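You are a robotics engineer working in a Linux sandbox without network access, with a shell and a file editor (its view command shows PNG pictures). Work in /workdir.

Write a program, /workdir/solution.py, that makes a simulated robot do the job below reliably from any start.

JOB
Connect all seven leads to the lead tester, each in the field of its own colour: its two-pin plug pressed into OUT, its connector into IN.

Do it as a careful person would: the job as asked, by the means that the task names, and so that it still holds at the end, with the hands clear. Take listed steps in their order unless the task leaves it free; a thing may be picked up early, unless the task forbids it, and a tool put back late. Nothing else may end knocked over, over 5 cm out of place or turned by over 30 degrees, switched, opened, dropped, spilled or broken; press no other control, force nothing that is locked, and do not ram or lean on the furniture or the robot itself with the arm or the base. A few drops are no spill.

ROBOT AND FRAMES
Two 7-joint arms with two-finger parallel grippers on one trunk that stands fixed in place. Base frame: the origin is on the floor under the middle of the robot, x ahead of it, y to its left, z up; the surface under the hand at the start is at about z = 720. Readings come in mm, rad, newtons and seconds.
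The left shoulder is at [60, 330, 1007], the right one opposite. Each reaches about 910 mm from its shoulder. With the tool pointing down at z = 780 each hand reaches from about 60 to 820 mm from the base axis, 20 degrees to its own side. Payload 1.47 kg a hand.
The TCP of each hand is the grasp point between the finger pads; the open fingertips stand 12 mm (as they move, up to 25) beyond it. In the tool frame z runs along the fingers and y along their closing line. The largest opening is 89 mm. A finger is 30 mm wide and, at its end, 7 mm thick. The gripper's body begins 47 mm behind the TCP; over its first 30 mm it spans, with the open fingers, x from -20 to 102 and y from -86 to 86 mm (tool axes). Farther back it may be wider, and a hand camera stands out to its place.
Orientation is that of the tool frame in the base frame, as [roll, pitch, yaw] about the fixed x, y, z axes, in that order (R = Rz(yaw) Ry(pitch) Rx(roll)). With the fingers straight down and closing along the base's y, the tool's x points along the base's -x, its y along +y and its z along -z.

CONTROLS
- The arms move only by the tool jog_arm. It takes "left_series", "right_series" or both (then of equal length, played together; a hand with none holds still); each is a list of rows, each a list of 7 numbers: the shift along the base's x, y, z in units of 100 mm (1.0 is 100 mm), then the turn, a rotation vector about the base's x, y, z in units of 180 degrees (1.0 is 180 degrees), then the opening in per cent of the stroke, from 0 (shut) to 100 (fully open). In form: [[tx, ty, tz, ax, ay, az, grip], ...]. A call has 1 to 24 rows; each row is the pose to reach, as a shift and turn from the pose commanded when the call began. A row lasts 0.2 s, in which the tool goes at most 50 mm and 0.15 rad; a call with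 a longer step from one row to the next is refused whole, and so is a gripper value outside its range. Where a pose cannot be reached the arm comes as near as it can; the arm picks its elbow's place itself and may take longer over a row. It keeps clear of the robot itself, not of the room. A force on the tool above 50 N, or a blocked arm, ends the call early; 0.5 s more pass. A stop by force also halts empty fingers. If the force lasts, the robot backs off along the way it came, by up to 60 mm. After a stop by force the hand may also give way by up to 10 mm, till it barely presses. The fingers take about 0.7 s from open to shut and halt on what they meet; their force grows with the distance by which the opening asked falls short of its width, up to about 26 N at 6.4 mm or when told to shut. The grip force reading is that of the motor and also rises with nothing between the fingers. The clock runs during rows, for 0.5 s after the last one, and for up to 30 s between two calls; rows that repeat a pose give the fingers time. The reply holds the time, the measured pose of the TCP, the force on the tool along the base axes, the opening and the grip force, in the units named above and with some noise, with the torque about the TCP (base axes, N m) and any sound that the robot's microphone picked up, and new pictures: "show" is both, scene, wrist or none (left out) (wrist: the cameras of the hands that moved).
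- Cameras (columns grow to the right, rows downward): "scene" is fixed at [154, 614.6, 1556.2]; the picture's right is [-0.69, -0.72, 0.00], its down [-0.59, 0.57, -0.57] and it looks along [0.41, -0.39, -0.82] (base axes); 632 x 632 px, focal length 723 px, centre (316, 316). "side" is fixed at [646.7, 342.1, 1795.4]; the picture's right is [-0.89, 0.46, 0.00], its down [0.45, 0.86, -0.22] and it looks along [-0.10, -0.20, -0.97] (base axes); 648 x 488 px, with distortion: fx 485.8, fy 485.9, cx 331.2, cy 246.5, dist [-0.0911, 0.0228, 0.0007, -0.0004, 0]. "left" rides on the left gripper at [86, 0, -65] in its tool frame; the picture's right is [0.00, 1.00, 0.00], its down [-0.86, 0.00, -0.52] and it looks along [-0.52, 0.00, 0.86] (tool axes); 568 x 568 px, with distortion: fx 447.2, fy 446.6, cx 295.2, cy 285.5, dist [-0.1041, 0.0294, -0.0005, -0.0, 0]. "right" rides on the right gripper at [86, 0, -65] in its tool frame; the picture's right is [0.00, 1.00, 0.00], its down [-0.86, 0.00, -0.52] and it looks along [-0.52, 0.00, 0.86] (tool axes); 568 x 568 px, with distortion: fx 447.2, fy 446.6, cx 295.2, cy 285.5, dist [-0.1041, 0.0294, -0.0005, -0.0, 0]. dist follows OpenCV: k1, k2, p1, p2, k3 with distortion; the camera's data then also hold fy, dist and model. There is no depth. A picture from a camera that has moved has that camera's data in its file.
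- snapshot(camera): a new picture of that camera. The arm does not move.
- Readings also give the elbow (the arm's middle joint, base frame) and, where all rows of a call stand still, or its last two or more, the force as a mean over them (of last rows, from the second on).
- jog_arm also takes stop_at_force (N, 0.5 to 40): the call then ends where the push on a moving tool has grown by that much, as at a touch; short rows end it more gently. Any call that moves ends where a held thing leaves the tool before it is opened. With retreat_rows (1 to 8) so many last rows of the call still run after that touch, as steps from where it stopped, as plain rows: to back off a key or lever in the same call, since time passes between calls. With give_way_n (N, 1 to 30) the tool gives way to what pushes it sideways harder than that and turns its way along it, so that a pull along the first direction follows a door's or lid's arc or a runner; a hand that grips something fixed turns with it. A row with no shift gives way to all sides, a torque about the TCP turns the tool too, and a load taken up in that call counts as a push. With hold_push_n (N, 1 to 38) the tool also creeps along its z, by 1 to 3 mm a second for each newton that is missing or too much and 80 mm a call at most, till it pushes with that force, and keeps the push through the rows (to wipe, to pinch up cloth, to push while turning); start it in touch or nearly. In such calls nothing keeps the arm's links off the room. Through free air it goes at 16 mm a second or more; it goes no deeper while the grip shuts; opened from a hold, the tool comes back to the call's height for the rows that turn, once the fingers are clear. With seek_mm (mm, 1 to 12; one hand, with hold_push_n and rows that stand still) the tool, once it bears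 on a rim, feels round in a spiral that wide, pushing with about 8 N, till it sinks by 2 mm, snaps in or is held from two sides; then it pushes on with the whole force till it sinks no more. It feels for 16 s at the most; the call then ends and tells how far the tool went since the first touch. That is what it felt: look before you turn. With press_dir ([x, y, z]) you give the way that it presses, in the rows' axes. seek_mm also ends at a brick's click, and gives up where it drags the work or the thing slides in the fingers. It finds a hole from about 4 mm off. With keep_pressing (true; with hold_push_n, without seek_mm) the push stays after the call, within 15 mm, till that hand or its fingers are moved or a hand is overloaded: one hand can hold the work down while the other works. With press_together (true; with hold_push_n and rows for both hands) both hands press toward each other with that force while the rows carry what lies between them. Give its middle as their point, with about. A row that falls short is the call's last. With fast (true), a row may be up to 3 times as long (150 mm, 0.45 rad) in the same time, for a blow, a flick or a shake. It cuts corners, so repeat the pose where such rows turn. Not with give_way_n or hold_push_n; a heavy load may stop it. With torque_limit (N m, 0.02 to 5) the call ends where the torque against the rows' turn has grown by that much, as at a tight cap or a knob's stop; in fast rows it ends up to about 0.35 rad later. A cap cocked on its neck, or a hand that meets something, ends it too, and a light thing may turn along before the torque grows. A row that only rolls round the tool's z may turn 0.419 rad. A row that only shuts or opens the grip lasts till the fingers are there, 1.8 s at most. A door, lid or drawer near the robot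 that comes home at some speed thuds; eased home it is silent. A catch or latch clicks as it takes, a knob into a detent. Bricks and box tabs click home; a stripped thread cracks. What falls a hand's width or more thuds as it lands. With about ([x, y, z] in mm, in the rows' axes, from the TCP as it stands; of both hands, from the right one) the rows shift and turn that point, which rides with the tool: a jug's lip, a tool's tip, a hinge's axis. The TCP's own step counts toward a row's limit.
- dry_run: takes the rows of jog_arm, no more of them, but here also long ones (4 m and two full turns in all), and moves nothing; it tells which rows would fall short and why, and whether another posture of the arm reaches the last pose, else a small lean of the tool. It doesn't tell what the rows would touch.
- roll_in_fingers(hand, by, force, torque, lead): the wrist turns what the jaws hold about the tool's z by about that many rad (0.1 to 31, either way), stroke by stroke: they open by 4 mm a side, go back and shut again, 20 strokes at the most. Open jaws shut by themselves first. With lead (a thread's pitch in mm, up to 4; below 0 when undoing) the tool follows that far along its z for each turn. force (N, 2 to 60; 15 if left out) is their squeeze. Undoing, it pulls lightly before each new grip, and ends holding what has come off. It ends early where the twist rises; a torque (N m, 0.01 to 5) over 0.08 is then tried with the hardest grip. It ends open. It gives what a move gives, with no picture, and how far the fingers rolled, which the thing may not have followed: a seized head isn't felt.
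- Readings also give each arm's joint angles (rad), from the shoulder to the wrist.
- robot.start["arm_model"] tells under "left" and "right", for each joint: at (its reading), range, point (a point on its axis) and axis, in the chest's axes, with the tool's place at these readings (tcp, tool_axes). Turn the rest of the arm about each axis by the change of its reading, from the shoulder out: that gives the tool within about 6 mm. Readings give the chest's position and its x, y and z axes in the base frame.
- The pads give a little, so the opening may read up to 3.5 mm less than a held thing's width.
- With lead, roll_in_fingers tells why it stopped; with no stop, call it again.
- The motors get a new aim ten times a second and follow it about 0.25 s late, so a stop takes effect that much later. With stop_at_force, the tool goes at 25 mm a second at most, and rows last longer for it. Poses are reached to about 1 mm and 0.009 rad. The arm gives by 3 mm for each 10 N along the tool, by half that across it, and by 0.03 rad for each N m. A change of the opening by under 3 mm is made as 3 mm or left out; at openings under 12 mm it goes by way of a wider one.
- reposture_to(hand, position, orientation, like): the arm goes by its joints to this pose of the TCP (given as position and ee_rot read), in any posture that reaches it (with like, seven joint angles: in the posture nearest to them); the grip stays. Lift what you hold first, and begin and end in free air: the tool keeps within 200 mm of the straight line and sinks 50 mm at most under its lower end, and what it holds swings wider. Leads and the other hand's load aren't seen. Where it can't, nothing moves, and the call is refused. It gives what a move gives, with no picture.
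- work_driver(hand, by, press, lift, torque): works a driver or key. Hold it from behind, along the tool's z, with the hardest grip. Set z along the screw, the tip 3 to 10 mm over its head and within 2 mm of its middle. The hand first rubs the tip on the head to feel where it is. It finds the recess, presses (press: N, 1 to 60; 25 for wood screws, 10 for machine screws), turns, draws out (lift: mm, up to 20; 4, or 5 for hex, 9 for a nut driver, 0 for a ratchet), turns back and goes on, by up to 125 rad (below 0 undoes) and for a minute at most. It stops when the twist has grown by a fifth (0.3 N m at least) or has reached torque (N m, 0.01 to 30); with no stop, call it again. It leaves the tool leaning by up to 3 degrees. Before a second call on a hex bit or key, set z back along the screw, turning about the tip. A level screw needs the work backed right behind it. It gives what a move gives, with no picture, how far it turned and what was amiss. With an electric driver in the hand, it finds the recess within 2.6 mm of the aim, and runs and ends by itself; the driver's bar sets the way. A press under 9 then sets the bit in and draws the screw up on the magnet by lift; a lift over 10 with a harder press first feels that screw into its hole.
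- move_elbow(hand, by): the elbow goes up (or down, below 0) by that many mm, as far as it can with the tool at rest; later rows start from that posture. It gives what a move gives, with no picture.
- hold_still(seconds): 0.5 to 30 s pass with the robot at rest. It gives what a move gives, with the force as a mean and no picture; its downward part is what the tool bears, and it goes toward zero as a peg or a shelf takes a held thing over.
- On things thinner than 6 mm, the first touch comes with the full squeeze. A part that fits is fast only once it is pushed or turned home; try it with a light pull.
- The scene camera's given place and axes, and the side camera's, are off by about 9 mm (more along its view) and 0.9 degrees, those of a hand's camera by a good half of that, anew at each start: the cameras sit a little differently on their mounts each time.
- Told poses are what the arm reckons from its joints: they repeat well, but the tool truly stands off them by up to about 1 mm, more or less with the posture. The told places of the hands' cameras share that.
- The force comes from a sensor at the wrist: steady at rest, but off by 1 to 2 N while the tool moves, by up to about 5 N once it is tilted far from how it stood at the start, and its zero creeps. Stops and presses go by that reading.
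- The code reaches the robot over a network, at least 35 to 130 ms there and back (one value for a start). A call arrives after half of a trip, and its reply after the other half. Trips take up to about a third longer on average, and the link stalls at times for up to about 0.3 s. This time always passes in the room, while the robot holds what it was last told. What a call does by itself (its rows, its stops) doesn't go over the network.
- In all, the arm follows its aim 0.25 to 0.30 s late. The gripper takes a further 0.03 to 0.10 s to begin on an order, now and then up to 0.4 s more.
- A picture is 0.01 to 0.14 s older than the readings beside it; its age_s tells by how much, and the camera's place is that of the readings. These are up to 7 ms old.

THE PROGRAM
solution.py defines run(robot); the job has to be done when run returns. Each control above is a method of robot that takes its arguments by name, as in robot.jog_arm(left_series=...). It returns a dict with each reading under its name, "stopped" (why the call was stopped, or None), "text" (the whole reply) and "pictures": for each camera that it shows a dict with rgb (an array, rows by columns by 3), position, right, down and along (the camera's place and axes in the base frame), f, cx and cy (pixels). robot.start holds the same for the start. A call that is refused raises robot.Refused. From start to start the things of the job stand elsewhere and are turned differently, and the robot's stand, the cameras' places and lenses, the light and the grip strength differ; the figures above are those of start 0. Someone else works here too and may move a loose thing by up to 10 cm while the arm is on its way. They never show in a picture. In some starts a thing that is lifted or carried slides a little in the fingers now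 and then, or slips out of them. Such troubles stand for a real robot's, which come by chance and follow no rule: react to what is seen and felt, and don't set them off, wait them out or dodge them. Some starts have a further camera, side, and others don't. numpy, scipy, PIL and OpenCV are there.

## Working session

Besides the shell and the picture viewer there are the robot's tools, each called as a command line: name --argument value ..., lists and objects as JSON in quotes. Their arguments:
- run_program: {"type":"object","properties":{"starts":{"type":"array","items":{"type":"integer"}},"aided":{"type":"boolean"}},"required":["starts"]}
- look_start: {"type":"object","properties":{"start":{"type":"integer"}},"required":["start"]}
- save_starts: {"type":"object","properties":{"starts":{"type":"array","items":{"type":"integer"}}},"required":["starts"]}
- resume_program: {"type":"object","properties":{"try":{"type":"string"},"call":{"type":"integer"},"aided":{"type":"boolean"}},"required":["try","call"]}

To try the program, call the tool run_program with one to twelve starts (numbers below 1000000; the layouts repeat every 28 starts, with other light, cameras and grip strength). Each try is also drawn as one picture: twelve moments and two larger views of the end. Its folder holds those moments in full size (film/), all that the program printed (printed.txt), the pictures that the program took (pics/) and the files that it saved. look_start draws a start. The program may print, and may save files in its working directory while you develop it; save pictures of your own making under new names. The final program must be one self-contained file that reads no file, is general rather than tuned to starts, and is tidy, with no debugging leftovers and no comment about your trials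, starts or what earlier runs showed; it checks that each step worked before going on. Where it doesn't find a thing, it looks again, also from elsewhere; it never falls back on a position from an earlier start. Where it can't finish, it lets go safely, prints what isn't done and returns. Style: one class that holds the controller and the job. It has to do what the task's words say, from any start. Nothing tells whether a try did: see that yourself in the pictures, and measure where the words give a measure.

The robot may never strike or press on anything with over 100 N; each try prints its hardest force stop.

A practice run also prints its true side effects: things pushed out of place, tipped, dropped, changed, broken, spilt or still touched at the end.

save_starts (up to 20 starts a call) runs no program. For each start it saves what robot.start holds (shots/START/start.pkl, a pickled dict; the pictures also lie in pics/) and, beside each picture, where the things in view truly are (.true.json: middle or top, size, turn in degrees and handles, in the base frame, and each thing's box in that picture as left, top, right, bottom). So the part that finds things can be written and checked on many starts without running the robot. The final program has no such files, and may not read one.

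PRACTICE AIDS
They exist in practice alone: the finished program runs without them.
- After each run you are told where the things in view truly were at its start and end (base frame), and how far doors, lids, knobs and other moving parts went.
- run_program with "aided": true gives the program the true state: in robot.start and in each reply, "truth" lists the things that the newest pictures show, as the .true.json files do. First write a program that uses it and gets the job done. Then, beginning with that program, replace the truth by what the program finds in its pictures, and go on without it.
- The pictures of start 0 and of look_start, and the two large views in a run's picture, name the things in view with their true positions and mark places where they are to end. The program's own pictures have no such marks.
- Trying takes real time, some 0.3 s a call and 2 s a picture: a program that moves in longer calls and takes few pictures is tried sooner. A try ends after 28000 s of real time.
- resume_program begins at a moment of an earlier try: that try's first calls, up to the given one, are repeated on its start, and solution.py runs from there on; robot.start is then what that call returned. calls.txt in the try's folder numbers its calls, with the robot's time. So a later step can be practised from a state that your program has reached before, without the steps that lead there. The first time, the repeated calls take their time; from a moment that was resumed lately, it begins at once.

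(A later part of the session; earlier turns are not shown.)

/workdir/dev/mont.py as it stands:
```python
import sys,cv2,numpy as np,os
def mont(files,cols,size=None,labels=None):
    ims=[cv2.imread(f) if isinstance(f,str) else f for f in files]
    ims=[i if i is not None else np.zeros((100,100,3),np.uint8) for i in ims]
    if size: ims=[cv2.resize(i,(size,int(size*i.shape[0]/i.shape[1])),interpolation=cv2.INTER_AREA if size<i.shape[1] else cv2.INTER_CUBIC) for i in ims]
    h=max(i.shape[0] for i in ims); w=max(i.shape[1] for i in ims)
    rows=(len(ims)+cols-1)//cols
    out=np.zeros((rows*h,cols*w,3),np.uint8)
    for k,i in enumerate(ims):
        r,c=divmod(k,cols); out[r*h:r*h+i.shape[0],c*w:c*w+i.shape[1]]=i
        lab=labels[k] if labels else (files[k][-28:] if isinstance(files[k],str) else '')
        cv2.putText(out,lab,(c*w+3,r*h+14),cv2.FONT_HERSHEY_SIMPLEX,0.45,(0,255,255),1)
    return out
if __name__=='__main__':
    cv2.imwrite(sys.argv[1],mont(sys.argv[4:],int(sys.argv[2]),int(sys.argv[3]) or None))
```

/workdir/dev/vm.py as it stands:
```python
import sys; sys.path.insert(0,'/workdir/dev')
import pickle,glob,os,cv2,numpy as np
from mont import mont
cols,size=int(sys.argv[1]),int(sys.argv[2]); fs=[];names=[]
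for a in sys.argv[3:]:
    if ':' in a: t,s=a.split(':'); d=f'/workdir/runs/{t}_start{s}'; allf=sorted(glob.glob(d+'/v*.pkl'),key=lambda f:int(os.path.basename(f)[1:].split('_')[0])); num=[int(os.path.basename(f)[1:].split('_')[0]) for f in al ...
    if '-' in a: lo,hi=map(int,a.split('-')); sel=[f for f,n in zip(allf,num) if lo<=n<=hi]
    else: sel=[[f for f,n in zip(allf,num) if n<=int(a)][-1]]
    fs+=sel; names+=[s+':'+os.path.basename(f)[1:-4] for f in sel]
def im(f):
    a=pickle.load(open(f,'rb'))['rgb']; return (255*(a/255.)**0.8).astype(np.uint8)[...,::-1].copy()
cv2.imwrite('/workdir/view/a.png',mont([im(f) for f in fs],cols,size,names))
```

```bash
cd /workdir; cat src/g_grips.py; cat src/a_hand.py; cat src/d_parts.py
```

```text
# ---------------------------------------------------------------- grips and routes
# A grip is the tool's pose in the part's frame. The fingers slant in from the cord's end of a part, so that the hand
# clears the table where the part lies and the tester where it stands upright.

FINGER_FRONT = {'plug': 7.0, 'connector': 8.5}
CORD_WIDTH = 3.0
SEATED = {'plug': 10.0, 'connector': 12.0}
HANGING = TABLE + 440
# Where the connector may wait while the plug goes in: beyond and beside OUT (mm). The first place is for the field at
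# the right end alone, whose slack would otherwise fall on the leads that lie there.
WAITING_PLACES = ((90, 230), (-30, 230), (-90, 230), (-140, 200), (-190, 160), (-220, 100))
# Tries at a socket: the push (N), how widely to feel for it and along which places to push cords off it first (mm),
# and whether to take a half seated end anew.
TRIES = ((30, 4, (), False), (36, 5, ((0, 72), (0, -13), (0, 0), (16, 0), (-16, 0), (0, 0), (0, 18)), True),
         (36, 7, ((-30, 72), (-30, 0), (36, 0), (0, 0), (0, 20), (0, -13)), False),
         (36, 11, ((16, 72), (16, -13), (-16, -13), (-16, 20)), True))
# Ways to look at a hanging end, from the side and from the front: how far ahead and inward for each step down.
HANGING_VIEWS = (((1.0, 1.3), (1.2, 1.8), (0.7, 0.9), (1.5, 1.3)), ((0.9, 0), (1.2, 0), (1.7, 0), (1.2, 0.4), (2.4, 0)))
AIR_SLANTS = {'plug': (48, 55, 62, 72, 82), 'connector': (45, 36, 55, 30, 24, 64, 73, 82)}
# The heading at which a hand has its camera toward the robot and a little toward the other hand.
INWARD = {'left': -2.85, 'right': 2.85}
# Kinds of grip, the best first. In degrees: the slant, the hand's place round the part (0: over its broad face),
# and the hand's turn about its own axis (0: the camera is on the tip's side).
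SEATING_GRIPS = {'plug': [(60, 0, 0), (52, 0, 0), (47, 0, 0)],
                 'connector': [(45, 0, 0), (55, 0, 0), (36, 0, 0), (65, 0, 0), (28, 0, 0)]}
LIFTING_GRIPS = [(slant, round_part, spin) for round_part in (0, 90) for slant, spin in
                ((0, 0), (0, 180), (20, 0), (-20, 180), (40, 0), (20, 180), (-20, 0), (58, 0), (40, 180))]


def is_backward(grip):
    """Is the camera on the cord's side?"""
    return bool(grip[0, 0] < 0)


def bearing(tool):
    """The heading in which the fingers point."""
    return np.arctan2(tool[1, 2], tool[0, 2])


def mate_of(end):
    return end[0], 'connector' if end[1] == 'plug' else 'plug'


def slanted_grip(slant, front, depth, gap):
    """Fingers at a slant to the part; they end at x = front, and their lowest corners lie at z = depth."""
    x, z = X * np.cos(slant) + Z * np.sin(slant), X * np.sin(slant) - Z * np.cos(slant)
    end = X * (front - 15 * x[0]) + Z * (depth + 15 * abs(x[2]))
    return pose(end - tip_length(gap) * z, np.c_[x, np.cross(z, x), z])


def rolled(part, degrees):
    return part @ pose(axes=turn(X * np.radians(degrees)))


def spun(frame, degrees):
    return frame @ pose(axes=turn(Z * np.radians(degrees)))


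def upright(tester, colour, kind, height):
    """The pose of a part that stands over its socket at a height, its upper face toward the robot."""
    return tester @ pose(socket_place(colour, kind) + Z * height, np.c_[-Z, -Y, -X])


def part_block(kind, part):
    return block(part, -30, TIP[kind], -WIDTH[kind] / 2, WIDTH[kind] / 2, -LYING[kind], LYING[kind])


def overhang(axes, hold):
    """How far the fingers, or the end that they hold, reach below the TCP."""
    part = np.vstack(part_blocks(hold['end'][1], pose(axes=axes) @ inverse(hold['grip'])))
    return -min(lowest(hand_at(pose(axes=axes), hold['width'])), part[:, 2].min())


def room_for_fingers(pick, width, obstacles):
    return min(clearance(hand_at(pick, gap), obstacles) for gap in (width, width + 14))


def way_in(pick, reach):
    """The pose from which the open fingers come down round a part."""
    return shifted(pick, unit(Z - pick[:3, 1] * pick[2, 1]) * reach)


def both_ways(first, last):
    """The short and the long turn from one heading to another."""
    change = (last - first + np.pi) % (2 * np.pi) - np.pi
    return change, change - np.copysign(2 * np.pi, change)


def turning_route(places, first, change):
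    """Poses through places, with the fingers down and the camera's heading changing evenly."""
    places = even_points(np.array(places), 80)
    return [pose(place, facing(first + change * share)) for place, share in zip(places, np.linspace(0, 1, len(places)))]


def orbit(tool, pivot, angle, way):
    """Poses of a tool that swings round the upright line through a pivot, while this shifts along a way."""
    return [pose(pivot + way * share, turn(Z * angle * share)) @ pose(-pivot) @ tool
            for share in np.linspace(0, 1, int(abs(angle) / 0.5) + 2)[1:]]

# ---------------------------------------------------------------- the hand

def other(hand):
    return HANDS[1 - HANDS.index(hand)]


def tip_length(gap):
    """How far the fingertips stand beyond the TCP at an opening."""
    return 12.0 + np.sqrt(55.0 ** 2 - (gap / 2 - 9.0) ** 2) - 42.0


def box_corners(x0, x1, y0, y1, z0, z1):
    return np.array([(x, y, z) for x in (x0, x1) for y in (y0, y1) for z in (z0, z1)], float)


def finger_blocks(gap):
    """Convex blocks (tool frame) that hold the fingers and their links."""
    tip, half = tip_length(gap), gap / 2
    blocks = [box_corners(-15, 15, half, half + 7, tip - 45, tip),
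              box_corners(-13, 13, half, half + 14, tip - 50, tip - 14),
              np.vstack([box_corners(-14, 14, half, half + 22, tip - 50, tip - 36),
                         box_corners(-14, 14, half, half + 42, tip - 66, tip - 56)])]
    return blocks + [block * (1, -1, 1) for block in blocks]


def box_edges(x0, x1, y0, y1, z0, z1, step):
    """Points along the edges of a box."""
    corners = box_corners(x0, x1, y0, y1, z0, z1)
    return np.unique(np.vstack([np.linspace(a, b, int(np.abs(a - b).max() / step) + 2)
                                for a in corners for b in corners if (a < b).sum() == 1 and (a == b).sum() == 2]), axis=0)


@functools.lru_cache(None)
def hand_balls(gap):
    """Balls (x, y, z, radius; tool frame) that outline the hand at an opening, with a margin."""
    tip, half = tip_length(gap), gap / 2
    finger = [(box_edges(-15, 15, half, half + 7, tip - 14, tip, 11), 0),
              (box_edges(-13, 13, half, half + 14, tip - 36, tip - 14, 14), 1),
              (box_edges(-14, 14, half + 10, half + 22, tip - 48, tip - 36, 30), 2),
              (box_edges(-14, 14, 30, 53 + 0.75 * half + 4, tip - 72, tip - 58, 20), 3)]
    pieces = finger + [(points * (1, -1, 1), radius) for points, radius in finger] + [
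        (box_edges(-20, 20, -52, 52, -75, -47, 22), 4), (box_edges(-38, 38, -45, 45, -185, -85, 35), 5),
        (box_edges(-55, -30, -25, 25, -118, -78, 26), 4), (box_edges(66, 108, -16, 16, -100, -60, 22), 6)]
    return np.vstack([np.c_[points, np.full(len(points), radius)] for points, radius in pieces])


def hand_at(tool, gap):
    balls = hand_balls(round(gap))
    return np.c_[apply(tool, balls[:, :3]), balls[:, 3]]


def lowest(balls):
    return (balls[:, 2] - balls[:, 3]).min()


def facing(heading, lean=0.0):
    """Tool axes with the camera on the side of a heading and the fingers leaning that way."""
    return turn(Z * (heading - np.pi)) @ DOWN @ turn(Y * lean)


def looking_at(place, direction, reach, heading):
    """Tool pose whose camera sees a place along a direction, from reach mm away and clear of the fingers."""
    line = np.array([-np.sin(0.38), 0.0, np.cos(0.38)])
    axes = facing(heading)
    axis = np.cross(axes @ line, direction)
    axes = turn(unit(axis) * np.arcsin(np.linalg.norm(axis))) @ axes
    return pose(place - direction * reach - axes @ CAMERA, axes)


# ---------------------------------------------------------------- the ends of a lead
# A part's frame: x toward its tip, y along its width. Each piece of it is a tube of sections
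# (x, half width, half thickness) with a squareness, a sideways offset and a material.

PIN = [(9.5, 2, 2), (25.5, 2, 2), (27, 1, 1)]
BARREL = [(11.5, 4, 4), (26, 4, 4)]
CORD = ([(-42, 2.2, 2.2), (-27, 2.2, 2.2)], 2, 0, 'plastic')
PIECES = {
    'plug': [([(-27, 9.6, 7.5), (-23, 8.8, 7.5), (-18.5, 8.9, 7.5), (-11.5, 13.4, 7.5), (9.5, 14, 7.5)], 12, 0, 'plastic'),
             (PIN, 2, -PIN_OFFSET, 'brass'), (PIN, 2, PIN_OFFSET, 'brass'), CORD],
    'connector': [([(-26, 3.3, 3.3), (-15, 4.6, 4.6), (-15, 9, 5.5), (-13, 10.5, 7), (10, 10.5, 7), (11.5, 9, 5.5)],
                   5, 0, 'plastic'), (BARREL, 2, -4, 'plastic'), (BARREL, 2, 4, 'plastic'), CORD]}
TIP = {'plug': 27.0, 'connector': 26.0}
WIDTH = {'plug': 28.0, 'connector': 21.0}
LYING = {'plug': 7.5, 'connector': 7.0}


def even_points(line, step):
    """A polyline resampled in even steps of at most step."""
    along = np.append(0, np.cumsum(np.linalg.norm(np.diff(line, axis=0), axis=1)))
    at = np.linspace(0, along[-1], max(int(np.ceil(along[-1] / step)), 4) + 1)
    return np.stack([np.interp(at, along, column) for column in np.transpose(line)], 1)


def tube(sections, squareness, offset, step):
    """Middles and outward area vectors of the facets of a closed tube."""
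    sections = np.array([(sections[0][0], 0, 0), *sections, (sections[-1][0], 0, 0)], float)
    angle = np.linspace(0, 2 * np.pi, 97)
    ring = np.stack([np.cos(angle), np.sin(angle)], 1)
    size = sections[:, 1:].max(0)
    ring = even_points(size * ring / np.linalg.norm(ring, squareness, axis=1, keepdims=True), step) / size
    profile = np.vstack([even_points(part, step)[k:] for k, part in ((0, sections[:2]), (1, sections[1:-1]),
                                                                     (1, sections[-2:]))])
    mesh = np.concatenate([np.repeat(profile[:, None, :1], len(ring), 1), profile[:, None, 1:] * ring], -1)
    a, b, c, d = mesh[:-1, :-1], mesh[:-1, 1:], mesh[1:, 1:], mesh[1:, :-1]
    return ((a + b + c + d) / 4 + Y * offset).reshape(-1, 3), np.cross(c - a, d - b).reshape(-1, 3) / 2


def part_skin(kind, step):
    """Facets of a part: middles, area vectors, and whether each is of brass."""
    tubes = [tube(sections, squareness, offset, step) for sections, squareness, offset, _ in PIECES[kind]]
    brass = [np.full(len(points), piece[3] == 'brass') for (points, _), piece in zip(tubes, PIECES[kind])]
    return np.vstack([t[0] for t in tubes]), np.vstack([t[1] for t in tubes]), np.concatenate(brass)


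SKINS = {kind: (part_skin(kind, 4.5), part_skin(kind, 2.0)) for kind in PIECES}
BLOCKS = {kind: [tube(*piece[:3], 3.0)[0] for piece in pieces] for kind, pieces in PIECES.items()}


def part_blocks(kind, part):
    """The pieces of a part at a pose, each as a set of points in the base frame."""
    return [apply(part, points) for points in BLOCKS[kind]]
```

```bash
cd /workdir; P=1 E=220 python dev/sg.py 030 11 160 262 | cut -c1-3500
```

```text
 160r(333.9,44.4,875.3)g21.2 161r(333.9,44.4,875.3)
>gather
>come_abreast 162l(378.8,194.6,1084.7)g28.1 163l(379.1,194.3,1085.5) 164r(333.8,-26.1,945.0) 165repr(334.1,-25.5,944.5) 166repr(334.1,-25.2,944.8) 167repr(334.0,-25.5,945.0) 168l(366.7,110.1,930.1) 169l(471.0,-58.1,944.0)g27.5 170l(551.5,-49.0,831.4)
>press_in left
>line_up left 171LOOKl 172l(550.6,-49.0,829.5) 173l(539.0,-51.9,815.1)F-2,0,25g28.1 «the left tool went since the first touch: [-11.7, -2.3, -12.5]» 174l(536.3,-44.4,820.3)
>line_up left 175LOOKl
>plough left ((0,72),(0,-13),(0,0),(16,0),(-16,0),(0,0),(0,18)) 176l(526.5,19.7,833.5) 177l(526.0,19.2,822.0) «row 8 (left hand): touch» 178l(526.6,21.8,824.0) 179l(542.0,21.5,824.5) 180l(551.7,-62.0,824.0) 181l(551.5,-49.0,823.3) 182l(566.6,-47.5,823.9) 183l(535.0,-51.2,824.2) 184l(551.1,-49.2,824.5) 185l(548.2,-31.5,823.7) 186l(551.1,-48.6,827.5) 187l(557.0,-50.7,819.5)F1,4,6g27.5 «the left tool went since the first touch: [6.1, -1.2, -4.1]» 188l(553.1,-54.3,840.2)
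>line_up left 189LOOKl
>plough left ((-30,72),(-30,0),(36,0),(0,0),(0,20),(0,-13)) 190l(526.4,20.4,829.9) 191l(526.0,19.2,819.9) «row 7 (left hand): touch» 192l(526.0,20.5,822.1) 193l(511.9,19.1,821.9) 194l(521.5,-53.5,821.4) 195l(586.3,-44.8,822.4) 196l(550.6,-48.7,822.3) 197l(549.0,-29.4,821.4) 198l(552.3,-62.3,821.4) 199l(551.0,-49.0,827.8) 200l(558.4,-48.0,816.3)F-1,4,7 «the left tool went since the first touch: [7.0, 1.8, -3.6]» 201l(556.2,-50.1,835.7)
>line_up left 202LOOKl
>plough left ((16,72),(16,-13),(-16,-13),(-16,20)) 203l(526.0,20.3,827.5) 204l(526.4,19.7,817.2) «row 8 (left hand): touch» 205l(526.1,20.7,819.7) 206l(557.5,24.0,818.7) 207l(568.7,-59.0,819.8) 208l(536.6,-65.1,818.5) 209l(531.8,-31.3,819.3) 210l(550.8,-49.7,828.8) 211l(553.8,-55.3,814.5)F3,3,6 «the left tool went since the first touch: [2.7, -5.0, -2.3]» 212l(549.0,-56.6,832.2) 213l(510.9,-54.2,886.7)
<press_in SETBACK it does not go in
>put_down left
>come_abreast 214l(366.3,110.0,930.5) 215l(346.2,109.2,778.2) 216l(346.9,108.9,777.1) «row 1 (left hand): touch» 217l(346.9,108.9,777.1)g36.8 218l(346.4,109.6,831.8) 219l(306.3,180.1,980.2) 220l(306.6,179.9,980.2)
>catch left 221l(306.2,179.7,1012.1) 222repl(202.2,417.1,1121.3) 223r(419.1,-69.2,1159.9) 224r(442.0,-60.3,1159.8) 225repl(321.5,107.4,1049.1) 226l(321.5,108.2,985.0) 232LOOKl 233l(321.6,108.4,1049.4) 234repl(280.8,-41.4,1047.0) 235l(280.9,-40.6,1047.3) 236LOOKl 237LOOKr
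fits 3 ('hanging',) pfit(like=0.78 score=2239 [422.5 -108.4 907.3] x=[39 -75 -53] z=[-69 14 -71]) pfit(like=0.77 score=2247 [422.6 -108.5 907.2] x=[39 -76 -53] z=[-70 13 
polished 3 [422.6 -108.8 907.] x=[40 -75 -53] z=[-69 13 -71]
<see_hanging (<[422.6 -108.8 907.] x=[40 -75 -53] z=[-69 13 -71]>,(s,s,s)) [19.1s]
>close_in left('green', 'plug') <[422.6 -108.8 907.] x=[40 -75 -53] z=[-69 13 -71]> (s,s,s) 238l(347.6,5.6,968.4) 239LOOKl
polished 4 [422.8 -108.8 906.7] x=[38 -76 -52] z=[-69 14 -71] 240l(383.4,-46.6,938.3)g58.0 241l(411.7,-93.3,913.5) 242l(412.4,-93.3,914.6)g28.1 243l(412.4,-93.3,914.6)
>gather
>come_abreast 244r(457.2,-242.9,1124.2) 245r(457.5,-243.6,1125.0) 246repl(411.8,-81.7,926.8) 247repl(410.9,-71.1,935.3) 248repl(411.8,-58.1,949.8) 249repl(412.0,-46.4,961.0) 250repl(412.6,-35.1,973.2) 251repl(412.3,-23.3,984.4) 252l(412.3,-23.5,984.5) 253l(366.4,110.1,930.5) 254l(486.7,-56.2,941.9) 255l(566.9,-46.9,829.4)
>press_in left
>line_up left 256LOOKl 257l(566.9,-47.4,827.3) 258l(566.4,-48.9,806.3) «the left tool went since the first touch: [0.1, -0.5, -11.6] heard: snap row 2 (left hand): it sank and bears again, or is held from two sides» 259l(566.4,-48.9,806.2)g37.1 260l(558.6,-49.7,860.0) 261l(518.9,19.6,979.4) 262l(519.2,19.8,979.9)
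```

```bash
cd /workdir; python dev/vm.py 3 420 030:11 171 175 189 202 256 155
```

```text
(no output)
```

View /workdir/view/a.png

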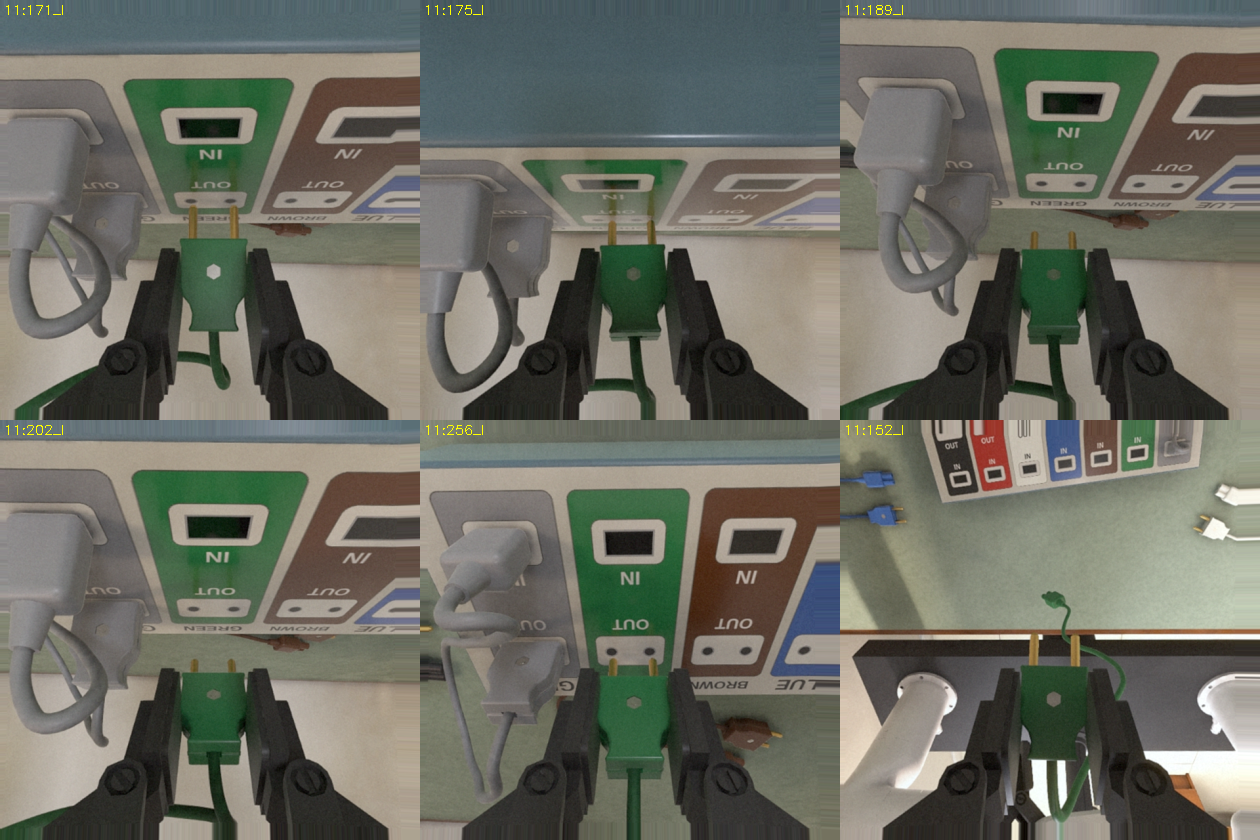

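```bash
cd /workdir; P=1 E=220 python dev/sg.py 030 11 124 160 | cut -c1-1500; echo ======; P=1 E=220 python dev/sg.py 030 11 800 822 | cut -c1-1500; echo =====;  P=1 E=220 python dev/sg.py 030 11 490 505 | cut -c1-1500; python dev/vm.py 3 420 030:11 501 505 519 817 821 835
```

```text
 124r(425.9,-109.3,979.4)
>let_go
>aim plan(left plug pick [706.7 233.2 748.1] x=[-1 -62 79] z=[-1 -79 -62] grip [-21.8 0. 20.6] x=[62 0 79] z=[79 0 -62] w=28.0 cost=2.9) 126r(426.2,-109.4,1013.1) 127repr(203.0,-418.1,1120.7) 128l(706.2,233.3,818.2) 129LOOKl 130l(707.7,232.1,772.9)g42.0 131l(706.7,231.1,747.7) 132l(706.2,231.6,748.3)g28.1 133l(431.8,206.1,1160.0) 134l(428.2,59.8,1159.2)
>catch right 135repl(428.0,59.9,1159.6) 136repl(428.0,59.9,1159.6) 137r(306.0,-106.9,984.2) 147LOOKr 148r(306.7,-107.5,1049.3) 149repr(266.7,41.4,1046.9) 150r(265.5,40.9,1047.1) 151LOOKr 152LOOKl
fits 3 ('hanging',) cfit(like=0.87 score=2233 [343.2 55.5 856.3] x=[-11 44 -89] z=[97 24 -1]) cfit(like=0.86 score=2239 [343.2 55.5 856.3] x=[-12 44 -89] z=[97 24 -1])
polished 3 [343.3 55.5 856.3] x=[-11 44 -89] z=[97 25 0]
<see_hanging (<[343.3 55.5 856.3] x=[-11 44 -89] z=[97 25 0]>,(s,s,s)) [20.8s] 153repr(275.3,19.7,1023.8) 154repr(283.9,-1.0,1001.1) 155repr(293.1,-21.6,978.8)
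>close_in right('green', 'connector') <[343.3 55.5 856.3] x=[-11 44 -89] z=[-97 -25 0]> (s,s,s) 156r(292.4,-21.8,978.7) 157LOOKr
polished 4 [343.4 55.7 856.5] x=[-11 44 -89] z=[-96 -27 -1] 158r(315.8,11.6,922.0)g50.8 159r(334.2,44.4,875.3) 160r(333.9,44.4,875.3)g21.2
======
 800r(260.1,43.4,961.4) 801LOOKr P[435,91,1128] y-52 t31 C[366,65,852] y99 t6 inhand l [0 0 0];
polished 4 [366.7 66.3 851.6] x=[0 11 -99] z=[-99 -12 -1] 802r(308.9,53.2,912.7)g50.8 803r(352.0,61.7,871.3) 804r(351.8,61.5,871.4)g21.2 805r(351.8,61.5,871.4)
>gather
>come_abreast 806l(396.7,211.9,1081.2)g28.1 807l(396.7,211.5,1081.7) 808r(351.3,-8.3,941.2) 809repl(396.4,210.9,1081.3) 810repl(397.2,211.2,1081.8) 811repl(396.9,210.8,1081.8) 812repr(351.3,-8.4,941.1) 813repr(351.4,-8.5,941.1) 814l(366.3,109.8,929.4) 815l(448.8,133.4,945.1) 816l(528.6,141.2,831.6)
>press_in left
>line_up left 817LOOKl P[545,143,807] y98 t9 C[543,-88,912] y74 t45 inhand l [3 0 2] inhand r [-1 1 1]; 818l(528.0,141.4,828.8) 819l(528.1,141.3,824.3)F2,3,7 «the left tool went since the first touch: [-0.4, 0.1, -1.6]» 820l(526.4,140.4,845.5)
>line_up left 821LOOKl P[541,142,821] y97 t23 C[543,-88,911] y74 t43 inhand l [3 0 4] inhand r [0 1 1];
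>plough left ((0,72),(0,-13),(0,0),(16,0),(-16,0),(0,0),(0,18)) 822l(504.4,209.0,833.1)
=====
 490l(552.2,-0.7,831.5)g28.1
>press_in left
>line_up left 491LOOKl P[569,2,809] y97 t1 C[562,-232,906] y-107 t63 inhand r [2 1 3] inhand l [ 1 -1 -3]; 492l(550.7,-0.3,828.6) 493l(548.6,-2.4,806.7) «the left tool went since the first touch: [-2.4, -1.3, -17.1] heard: snap row 2 (left hand): it sank and bears again, or is held from two sides» 494l(548.8,-2.1,807.0)g36.8 495l(511.3,-7.2,846.6) 496l(471.8,62.3,980.1) 497l(471.9,62.3,979.9) 498l(471.9,63.1,1012.2) 499repl(202.5,417.6,1121.1) 500r(487.9,-9.7,828.5)g20.9
>press_in right
>line_up right 501LOOKr P[566,0,785] y97 t0 C[508,-8,807] y-83 t18 inhand r [2 1 2]; 502r(486.9,-8.0,825.7) 503r(483.9,-9.2,821.7)F1,-5,11 «the right tool went since the first touch: [-3.6, -1.2, -0.8]» 504r(479.9,-4.5,841.3)
>line_up right 505LOOKr P[566,0,785] y97 t0 C[500,-2,821] y-80 t16 inhand r [1 1 2];
>plough right ((0,72),(0,-13),(0,0),(16,0),(-16,0),(0,0),(0,18))
```

View /workdir/view/a.png

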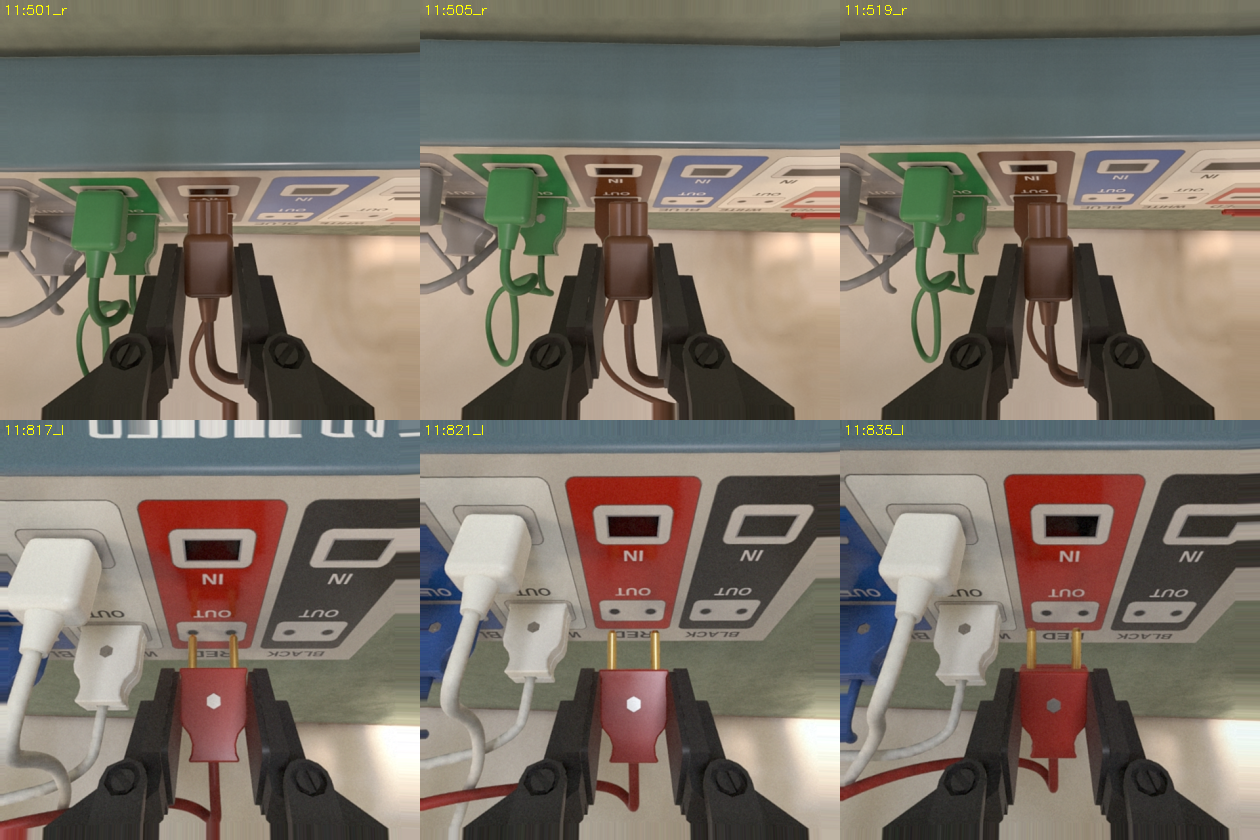

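```bash
cd /workdir; cat src/e_see.py; cat dev/xdev.py
```

```text
# ---------------------------------------------------------------- seeing the leads
# Colours are taken relative to the bare table beside them: mean contrast() and the spread of its brightness.

TABLE_TINT = np.array([-0.45, -0.10, -0.01])
TINTS = {'grey': (-0.05, 0.10, 0.08, 0.20), 'green': (-0.45, -0.42, -0.08, 0.22), 'brown': (-0.55, 0.36, -0.22, 0.22),
         'blue': (-0.21, -0.25, 0.70, 0.22), 'white': (0.52, 0.08, 0.05, 0.16), 'red': (-0.37, 1.00, -0.46, 0.22),
         'black': (-0.85, 0.09, 0.08, 0.20), 'brass': (0.0, 0.24, -0.48, 0.35),
         'table': (0.0, 0.0, 0.0, 0.14), 'shadow': (-0.38, 0.0, 0.0, 0.22), 'sunlit': (0.35, 0.03, -0.07, 0.22),
         'casing': (-0.35, -0.16, 0.30, 0.30)}
DAYLIGHT = np.array([0.0, -0.022, 0.06])
# What a lead's plastic may pass for in a sheen or in shade, and how much that counts for it: where a lead of that
# other colour may be, and where none can be.
KIN = {'black': {'grey': (0.4, 0.9)}, 'grey': {'white': (0.1, 0.5), 'black': (-0.2, 0.5)}, 'white': {'grey': (0.2, 0.9)},
       'brown': {'red': (0.1, 0.5), 'black': (-0.2, 0.0)}, 'red': {'brown': (0.2, 0.5)}, 'green': {}, 'blue': {}}


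def panel_white(view, tester):
    """Samples of contrast() on the plain rim of the tester's top."""
    pixels = project(view['pose'], apply(tester, grid(-79, 28, -120, 120, 1)[::107, ::48]))
    return list(sample(contrast(view['rgb']), pixels)[open_sight(view, pixels)])


def cast_on_tester(view, tester):
    """For each pixel the depth at which it meets the tester (huge if it misses), and that point in its frame."""
    camera = (inverse(tester) @ view['pose']).astype(np.float32)
    rays = cv2.transform(RAYS, camera[:3, :3])
    rays[rays == 0] = 1e-9
    low, high = ((np.float32(corner) - camera[:3, 3]) / rays for corner in
                 ((TESTER_NEAR - 1, -TESTER_END - 1, -TESTER_HEIGHT), (TESTER_FAR + 1, TESTER_END + 1, 0)))
    enter, leave = np.minimum(low, high).max(-1), np.maximum(low, high).min(-1)
    depth = np.where((enter < leave) & (enter > 0), enter, np.float32(9999))
    return depth, camera[:3, 3] + rays * depth[..., None]


def table_shade(colours, bare, white):
    """The colour that the table has, or would have, at each pixel."""
    small, bare = (cv2.resize(a, None, fx=0.125, fy=0.125, interpolation=cv2.INTER_AREA)
                   for a in (colours, bare.astype(np.float32)))
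    shade = np.zeros_like(small) + (white + TABLE_TINT).astype(np.float32)
    for blur, spread in ((14, (0.5, 0.06, 0.1)), (7, (0.3, 0.04, 0.07)), (4, (0.18, 0.03, 0.05))):
        weight = (bare * np.exp(-0.5 * (((small - shade) / spread) ** 2).sum(-1))).astype(np.float32)[..., None]
        shade = ((cv2.GaussianBlur(small * weight, (0, 0), blur) + 0.01 * shade)
                 / (cv2.GaussianBlur(weight, (0, 0), blur)[..., None] + 0.01))
    return cv2.resize(shade, (SIZE, SIZE))


def unlikeness(tint, name):
    """Squared distance of each pixel's tint from a material's, in units of its spread."""
    *mean, spread = TINTS[name]
    hue = np.array([0, mean[1], mean[2]])
    cover = (np.diag([spread, 0.025, 0.03]) ** 2 + np.diag([0, 1, 1]) * (0.08 ** 2 * hue @ hue)
             + 0.05 * np.outer(hue, hue) + np.outer(DAYLIGHT, DAYLIGHT))
    whiten = np.linalg.cholesky(np.linalg.inv(cover)).T
    return cv2.transform(cv2.transform(tint, np.c_[whiten, -whiten @ mean]) ** 2, np.ones((1, 3)))


def classify(view, tester, white):
    """Adds to a view each pixel's material, how sure that is, and where the tester shows."""
    smooth = cv2.GaussianBlur(view['rgb'].astype(np.float32), (0, 0), 0.9)
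    colours = contrast(smooth)
    view['depth'], view['hit'] = cast_on_tester(view, tester)
    tint = colours - table_shade(colours, (view['blind'] == 0) & (view['depth'] > 9000), white)
    apart = {name: unlikeness(tint, name) for name in TINTS}
    apart['white'] -= np.clip((smooth[..., 1] - 205) / 3, 0, 8) * (tint[..., 0] > 0.15)
    table = np.stack([*apart.values(), np.full((SIZE, SIZE), 14, np.float32)])
    best, second = np.partition(table, 1, axis=0)[:2]
    view['evidence'] = {name: np.clip((np.where(apart[name] == best, second, best) - apart[name]) * 20, -100, 100)
                        .astype(np.int8) for name in (*FIELDS, 'brass')}
    view['bare'] = ((np.minimum(np.minimum(apart['table'], apart['shadow']), apart['sunlit']) == best)
                    & (colours[..., 1] < white[1]))
    return view


def sight(view, colour, known=(), absent=()):
    """Two maps from -1 to 1 (0: can't tell): does a pixel show this lead's plastic, and does it show brass?

    Known parts, given as (kind, pose), are blanked out; absent are the colours of leads that cannot be there."""
    plastic, brass = (view['evidence'][name].astype(np.float32) / 100 for name in (colour, 'brass'))
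    brass = np.maximum(brass, np.minimum(plastic, -0.01))
    for name, worth in KIN[colour].items():
        plastic = np.where(view['evidence'][name] > -20, np.maximum(plastic, worth[name in absent]), plastic)
    alike = np.abs(view['hit'][..., 1] - socket_place(colour, 'plug')[1]) < 24
    if colour in ('white', 'grey'):
        alike = cv2.dilate((panel_picture(view['hit']).min(-1) > 140).astype(np.uint8), np.ones((5, 5), np.uint8)) > 0
    alike &= (view['depth'] < 9000) & (view['hit'][..., 2] > -4)
    maps = np.stack([np.where(alike, np.minimum(plastic, 0.1), plastic), brass], -1)
    for kind, part in known:
        maps[cv2.dilate(covered(view, *part_blocks(kind, part)), np.ones((5, 5), np.uint8)) > 0] = -0.3
    maps[view['blind'] > 0] = 0
    return {'view': view, 'maps': maps, 'matrix': LENS @ inverse(view['pose'])[:3], 'eye': view['pose'][:3, 3]}


def sights_of(sights, place):
    """The sights that show a place, less the pixels in which the tester stands before it."""
    out = []
    for s in sights:
        u, v, depth = s['matrix'] @ np.append(place, 1)
        if depth > 40 and -15 < min(u, v) / depth and max(u, v) / depth < SIZE + 15:
            out.append(dict(s, maps=s['maps'] * (s['view']['depth'] > depth - 25)[..., None], scale=FOCUS / depth))
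    return out


def softened(sights, blur):
    return [dict(s, maps=cv2.GaussianBlur(s['maps'], (0, 0), blur * s['scale'])) for s in sights]


def look_up(maps, homogeneous):
    depth = np.maximum(homogeneous[..., 2, :], 1.0)
    return cv2.remap(maps, homogeneous[..., 0, :] / depth, homogeneous[..., 1, :] / depth, cv2.INTER_LINEAR)


def pose_scores(sights, skin, poses):
    """The evidence (mm2) within the part's outline, summed over the sights, for each of many poses."""
    points, areas, brass = skin
    corners = np.vstack([points.T, np.ones(len(points))]).astype(np.float32)
    facets = np.vstack([areas.T, -(points * areas).sum(1)]).astype(np.float32)
    total = np.zeros(len(poses))
    for s in sights:
        eye = np.einsum('nji,nj->ni', poses[:, :3, :3], s['eye'] - poses[:, :3, 3])
        shown = np.maximum(np.c_[eye, np.ones(len(eye))].astype(np.float32) @ facets, 0)
        values = look_up(s['maps'], ((s['matrix'] @ poses).astype(np.float32).reshape(-1, 4) @ corners)
                         .reshape(len(poses), 3, -1))
        total += (shown * np.where(brass, 1.5 * values[..., 1], values[..., 0])).sum(1) / np.linalg.norm(eye, axis=1)
    bottom = (poses[:, 2].astype(np.float32) @ corners).min(1)
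    return total - 8.0 * len(sights) * np.maximum(TABLE - 1 - bottom, 0) ** 2


def many_moves(sixes):
    out = np.tile(np.eye(4), (len(sixes), 1, 1))
    out[:, :3, :3], out[:, :3, 3] = Rotation.from_rotvec(sixes[:, 3:]).as_matrix(), sixes[:, :3]
    return out


def climb(sights, skin, part, spread, rounds, count, stiffness=0.0):
    """Score and pose of the best fit near a pose, by a random search that narrows; spread is in the part's frame."""
    random = np.random.default_rng(0)
    mean, shape = np.zeros(6), np.eye(6)
    for _ in range(rounds):
        half = random.standard_normal((count // 2, 6)) @ np.linalg.cholesky(shape).T
        tries = mean + np.vstack([half, -half])
        scores = pose_scores(sights, skin, part @ many_moves(tries * spread)) - stiffness * (tries ** 2).sum(1)
        best = tries[np.argsort(-scores)[:count // 6]]
        shape = 0.3 * shape + 0.7 * (best - mean).T @ (best - mean) / len(best) + 1e-6 * np.eye(6)
        mean = best.mean(0)
    part = part @ small_move(mean * spread)
    return pose_scores(sights, skin, part[None])[0], part


def outline(view, kind, part):
    """Masks of a part's plastic and brass in a view, and each pixel's distance from them."""
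    blocks = list(zip(part_blocks(kind, part), PIECES[kind]))
    body, pins = (covered(view, *(points for points, piece in blocks if piece[3] == made_of)) > 0
                  for made_of in ('plastic', 'brass'))
    return body, pins, cv2.distanceTransform((~(body | pins)).astype(np.uint8), cv2.DIST_L2, 3)


def likeness(sights, kind, part):
    """How well a pose explains the pictures: up to 1, high where the outline is filled and stands free."""
    sums, counts = np.zeros(3), np.zeros(3)
    for s in sights:
        body, pins, away = outline(s['view'], kind, part)
        ring = (away > 1.5 * s['scale']) & (away < 5 * s['scale'])
        for k, values in enumerate((s['maps'][body, 0], -s['maps'][ring, 0], s['maps'][pins & ~body, 1])):
            sums[k] += values.sum()
            counts[k] += np.count_nonzero(values)
    fill, free, pins = sums / (counts + 30)
    return min(fill, fill / 2 + free - 0.5) + (0.4 * min(pins - 0.3, 0) if kind == 'plug' else 0)


def adapted(s, kind, part):
    """A sight in which the plastic near a part is told from the rest by the colours inside and around its outline."""
    (body, _, away), free = outline(s['view'], kind, part), s['view']['blind'] == 0
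    inside = (cv2.distanceTransform(body.astype(np.uint8), cv2.DIST_L2, 3) > 1.5 * s['scale']) & free
    zone = (away < 9 * s['scale']) & free
    ring = zone & (away > 2.5 * s['scale'])
    if min(inside.sum(), ring.sum()) < 40:
        return s
    colours = cv2.transform(cv2.GaussianBlur(s['view']['rgb'].astype(np.float32), (0, 0), 0.8),
                            np.array([(1, 1, 1), (9, -9, 0), (-4, -4, 8)]) / 36)
    near, far = (cKDTree(known[::max(len(known) // 400, 1)]).query(colours[zone], k=[20])[0][:, 0] + 0.4
                 for known in (colours[inside], colours[ring]))
    maps = s['maps'].copy()
    maps[zone, 0] = np.clip(2 * (far - near) / (far + near), -1, 1)
    return dict(s, maps=maps)


def polished(sights, kind, part):
    """A part's pose, fitted more finely by the colours that it has just here."""
    for _ in range(2):
        own = [adapted(s, kind, part) for s in sights_of(sights, part[:3, 3])]
        _, part = climb(softened(own, 0.6), SKINS[kind][1], part, np.array((1, 1, 1, 0.15, 0.06, 0.06)), 9, 72)
    return part


def lumps(sights, places, count):
    """Those of the places at which the sights show a lump of the lead's colour."""
    votes, seen = np.zeros(len(places)), np.zeros(len(places))
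    corners = np.pad(np.vstack([places.T, np.ones(len(places))]), ((0, 0), (0, -len(places) % 1000)), mode='edge')
    for s in sights:
        known = (s['maps'][..., 0] != 0).astype(np.float32)
        scale = FOCUS / max(1.2 * (s['eye'][2] - TABLE), 180)
        inner, outer = (cv2.GaussianBlur(s['maps'][..., 0] + known, (0, 0), 5.5 * scale),
                        cv2.blur(s['maps'][..., 0] + known, (int(90 * scale),) * 2))
        at = (s['matrix'] @ corners).astype(np.float32)
        lump, known, depth = look_up(np.stack([inner - outer, known, s['view']['depth']], -1),
                                     at.reshape(3, -1, 1000).swapaxes(0, 1)).reshape(-1, 3)[:len(places)].T
        known = known * (depth > at[2, :len(places)] - 5)
        votes += lump * known
        seen += known
    votes, found = votes / (seen + 0.7), []
    while len(found) < count and votes.max() > 0.15:
        found.append(places[np.argmax(votes)])
        votes[np.linalg.norm(places - found[-1], axis=1) < 24] = 0
    return found


def fit_part(sights, kind, place, stance):
    """The best pose of a part near a place: 'lying' flat on the table, 'hanging' by its cord, or turned in 'any' way."""
    sights, lying = sights_of(sights, place), stance == 'lying'
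    freedom = np.array([1, 1, 0, 0, 0, 1]) if lying else np.ones(6)
    sixes = np.c_[np.random.default_rng(0).normal(0, 3, (1200, 3)), Rotation.random(1200, random_state=0).as_rotvec()]
    if lying:
        place, sixes[:, 5] = np.append(place[:2], TABLE + LYING[kind]), np.linspace(0, 2 * np.pi, len(sixes))
    seeds = pose(place) @ many_moves(sixes[::4 if lying else 1] * freedom) @ pose(X * 4)
    if stance == 'hanging':
        seeds = pose(place, turn(Y * np.pi / 2)) @ many_moves(np.vstack([sixes * (2.5, 1.5, 1.5, 0, tilt, tilt) for tilt in (0.2, 0.55)]))
        seeds = seeds @ many_moves(np.outer(np.arange(len(seeds)), (0, 0, 0, 1, 0, 0)))
    soft = softened(sights, 2.0)
    seeds = list(seeds[np.argsort(-pose_scores(soft, SKINS[kind][0], seeds))[:3 if lying else 9]])
    seeds += [] if stance == 'hanging' else [part @ pose(-8 * X, turn(Z * np.pi)) for part in seeds[:2]]
    fits = [climb(soft, SKINS[kind][0], part, freedom * (3, 3, 3, 0.4, 0.2, 0.2), 5, 60) for part in seeds]
    seeds = [part for _, part in sorted(fits, key=lambda fit: -fit[0])[:2 if lying else 3]]
    seeds += [] if lying else [rolled(seeds[0], degrees) for degrees in (45, 90, 135)]
    sharp = softened(sights, 0.8)
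    score, part = max((climb(sharp, SKINS[kind][1], part, freedom * (1, 1, 1, 0.15, 0.06, 0.06), 5 if lying else 9, 72)
                       for part in seeds), key=lambda fit: fit[0])
    return {'pose': part, 'score': score, 'likeness': likeness(sights, kind, part)}


def fit_anyhow(sights, kind, place):
    """The best pose of a part near a place; it is taken to lie flat unless another pose fits clearly better."""
    flat, free = (fit_part(sights, kind, place, stance) for stance in ('lying', 'any'))
    return flat if flat['score'] > 0.95 * free['score'] else free


def best_fits(sights, kinds, room, count, stance=None):
    """Fits of some kinds of end to the lumps that the sights show among some places, the likeliest first."""
    fits = [dict(fit_part(sights, kind, lump, stance) if stance else fit_anyhow(sights, kind, lump), kind=kind)
            for lump in lumps(sights, room[room[:, 2] > TABLE + 4], count) for kind in kinds]
    return sorted((fit for fit in fits if fit['likeness'] > 0.15), key=lambda fit: -fit['likeness'])


def differ(first, second):
    """Has anything moved between two pictures of a camera at rest?"""
    change = cv2.GaussianBlur(np.log((first + 20.0) / (second + 20.0)), (0, 0), 2)
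    return (np.abs(change - change.mean((0, 1))).max(-1) > 0.2).sum() > 25

import time,pickle,builtins,traceback,os
_log=open('log.txt','w')
np.set_printoptions(precision=1,suppress=True,linewidth=250)
def log(*a): builtins.print(*a,file=_log,flush=True)
def P(T): return f"{T[:3,3]} x={np.round(T[:3,0]*100).astype(int)} z={np.round(T[:3,2]*100).astype(int)}"
def brief(a):
    try: return brief0(a)
    except Exception: return '?'
def brief0(a):
    if isinstance(a,np.ndarray) and a.shape==(4,4): return '<'+P(a)+'>'
    if isinstance(a,dict):
        if 'maps' in a: return 's'
        if 'likeness' in a: return f"fit(like={a['likeness']:.2f} score={a['score']:.0f} {P(a['pose'])})"
        return 'view' if 'rgb' in a else a['hand']+str(a.get('end','')) if 'pick' not in a else 'plan('+a['hand']+' '+a['end'][1]+('' if a['seating'] else '~')+' pick '+P(a['pick'])+' grip '+P(a['grip'])+f" w={a['width']} cost={a['cost']:.1f}"+(' place '+str(a['place']) if 'place' in a else '')+')'
    if isinstance(a,(list,tuple)):
        if len(a) and isinstance(a[0],dict) and 'rgb' in a[0]: return f'{len(a)}views'
        if len(a) and isinstance(a[0],tuple) and len(a[0])==3 and isinstance(a[0][0],list): return 'legs'
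        return '('+','.join(map(brief,a))+')'
    if isinstance(a,float): return f'{a:.2f}'
    if isinstance(a,np.ndarray) and a.size>20: return 'array'
    return str(a)
class Spy:
    def __init__(s,robot,n=0): s.r=robot; s.n=n; s.start=robot.start; s.Refused=robot.Refused; s.truth={}; s.t0=time.time()
    def __getattr__(s,name):
        def call(**kw):
            t=time.time(); s.n+=1
            try: r=getattr(s.r,name)(**kw)
            except s.r.Refused as e: log(f'#{s.n} {name} REFUSED {e}'); raise
            if r.get('truth'): s.truth={x['name']:x for x in r['truth']}
            h=kw.get('hand') or ('left' if 'left_series' in kw else 'right' if 'right_series' in kw else None)
            if name=='hold_still' and kw['seconds']>2: log(f"    #{s.n} hold t={r['time_s']:.0f} real={time.time()-t:.1f}")
            if h and name!='dry_run':
                extra=[l for l in r['text'].split('\n') if not l.startswith(('left','right','chest','time_s'))]
                log(f"    #{s.n} {name[:3]} {h[0]} n={len(kw.get(h+'_series',[]))} t={r['time_s']:.0f} real={time.time()-t:.1f}/{time.time()-s.t0:.0f} p={r[h+'_position']} F={r[h+'_ft_force']} gap={r[h+'_finger_gap']} q={r[h+'_joint angles']}",*extra)
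            return r
        return call
def traced(cls,*names):
    for name in names:
        def wrap(f,name=name):
            def g(s,*a,**k):
                log(f'>{name}',*map(brief,a)); t=time.time()
                try: r=f(s,*a,**k)
                except Setback as e: log(f'<{name} SETBACK {e}'); raise
                if r is not None: log(f'<{name}',brief(r),f'[{time.time()-t:.1f}s]')
                return r
            return g
        if hasattr(cls,name): setattr(cls,name,wrap(getattr(cls,name)))
_look=LeadJob.look
def look(s,hand):
    v=_look(s,hand); n=s.robot.n
    pickle.dump({**{k:v[k] for k in ('rgb','outside','told','pose','hand','tool','gap')},'truth':list(s.robot.truth.values()),'tester':s.tester,'white':s.whites.get(hand)},open(f'v{n:03d}_{hand[0]}.pkl','wb'))
    c=getattr(s,'_colour',None)
    log(f'    #{n} look {hand}',*[f"{k}:{t['centre']} yaw {t['yaw']} tilt {t.get('tilt')}" for k in ('plug','connector') for t in [s.robot.truth.get(f'{c} lead {k}')] if t],*[f"inhand {h[0]} {np.round(apply(inverse(s.held_part(h)),t['centre']))}" for h,o in s.held.items() for t in [s.robot.truth.get('%s lead %s'%o['end'])] if t])
    return v
LeadJob.look=look
SKIP=('robot','now','chains','recent')
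def keep(s): pickle.dump({k:v for k,v in vars(s).items() if k not in SKIP},open(f'state{s.robot.n:03d}.pkl','wb')); log(f'STATE {s.robot.n}')
_put=LeadJob.advance
def advance(s,colour):
    s._colour=colour; keep(s); return _put(s,colour)
LeadJob.advance=advance
_bf=best_fits
def best_fits(*a):
    r=_bf(*a); log('      fits',len(a[0]),a[4:],*[f['kind'][0]+brief(f) for f in r[:2]]); return r
_pol=polished
def polished(*a):
    r=_pol(*a); log('      polished',len(a[0]),P(r)); return r
exec(open('/workdir/dev/trace.py').read())
def resumed(robot,d,n):
    j=LeadJob(Spy(robot,n)); vars(j).update(pickle.load(open(f'/workdir/runs/{d}/state{n:03d}.pkl','rb')))
    j.recent={}; j.chains={h:arm_chain(pickle.load(open(f"/workdir/shots/{int(d.split('start')[1])%28}/start.pkl",'rb')) if 'arm_model' not in robot.start else robot.start,h) for h in HANDS}
    return j
def stock(j):
    log('tester',P(j.tester),{h:brief(m) for h,m in j.mounts.items()})
    for e,p in j.loose.items(): log(e,P(p))
def print(*a): log('PRINT',*a)
def scene(j,cam='scene'):
    r=j.robot.snapshot(camera=cam)['pictures'][cam]['rgb']; pickle.dump({'rgb':cv2.resize(r,(640,640))},open(f'v{j.robot.n:03d}_s.pkl','wb'))
```

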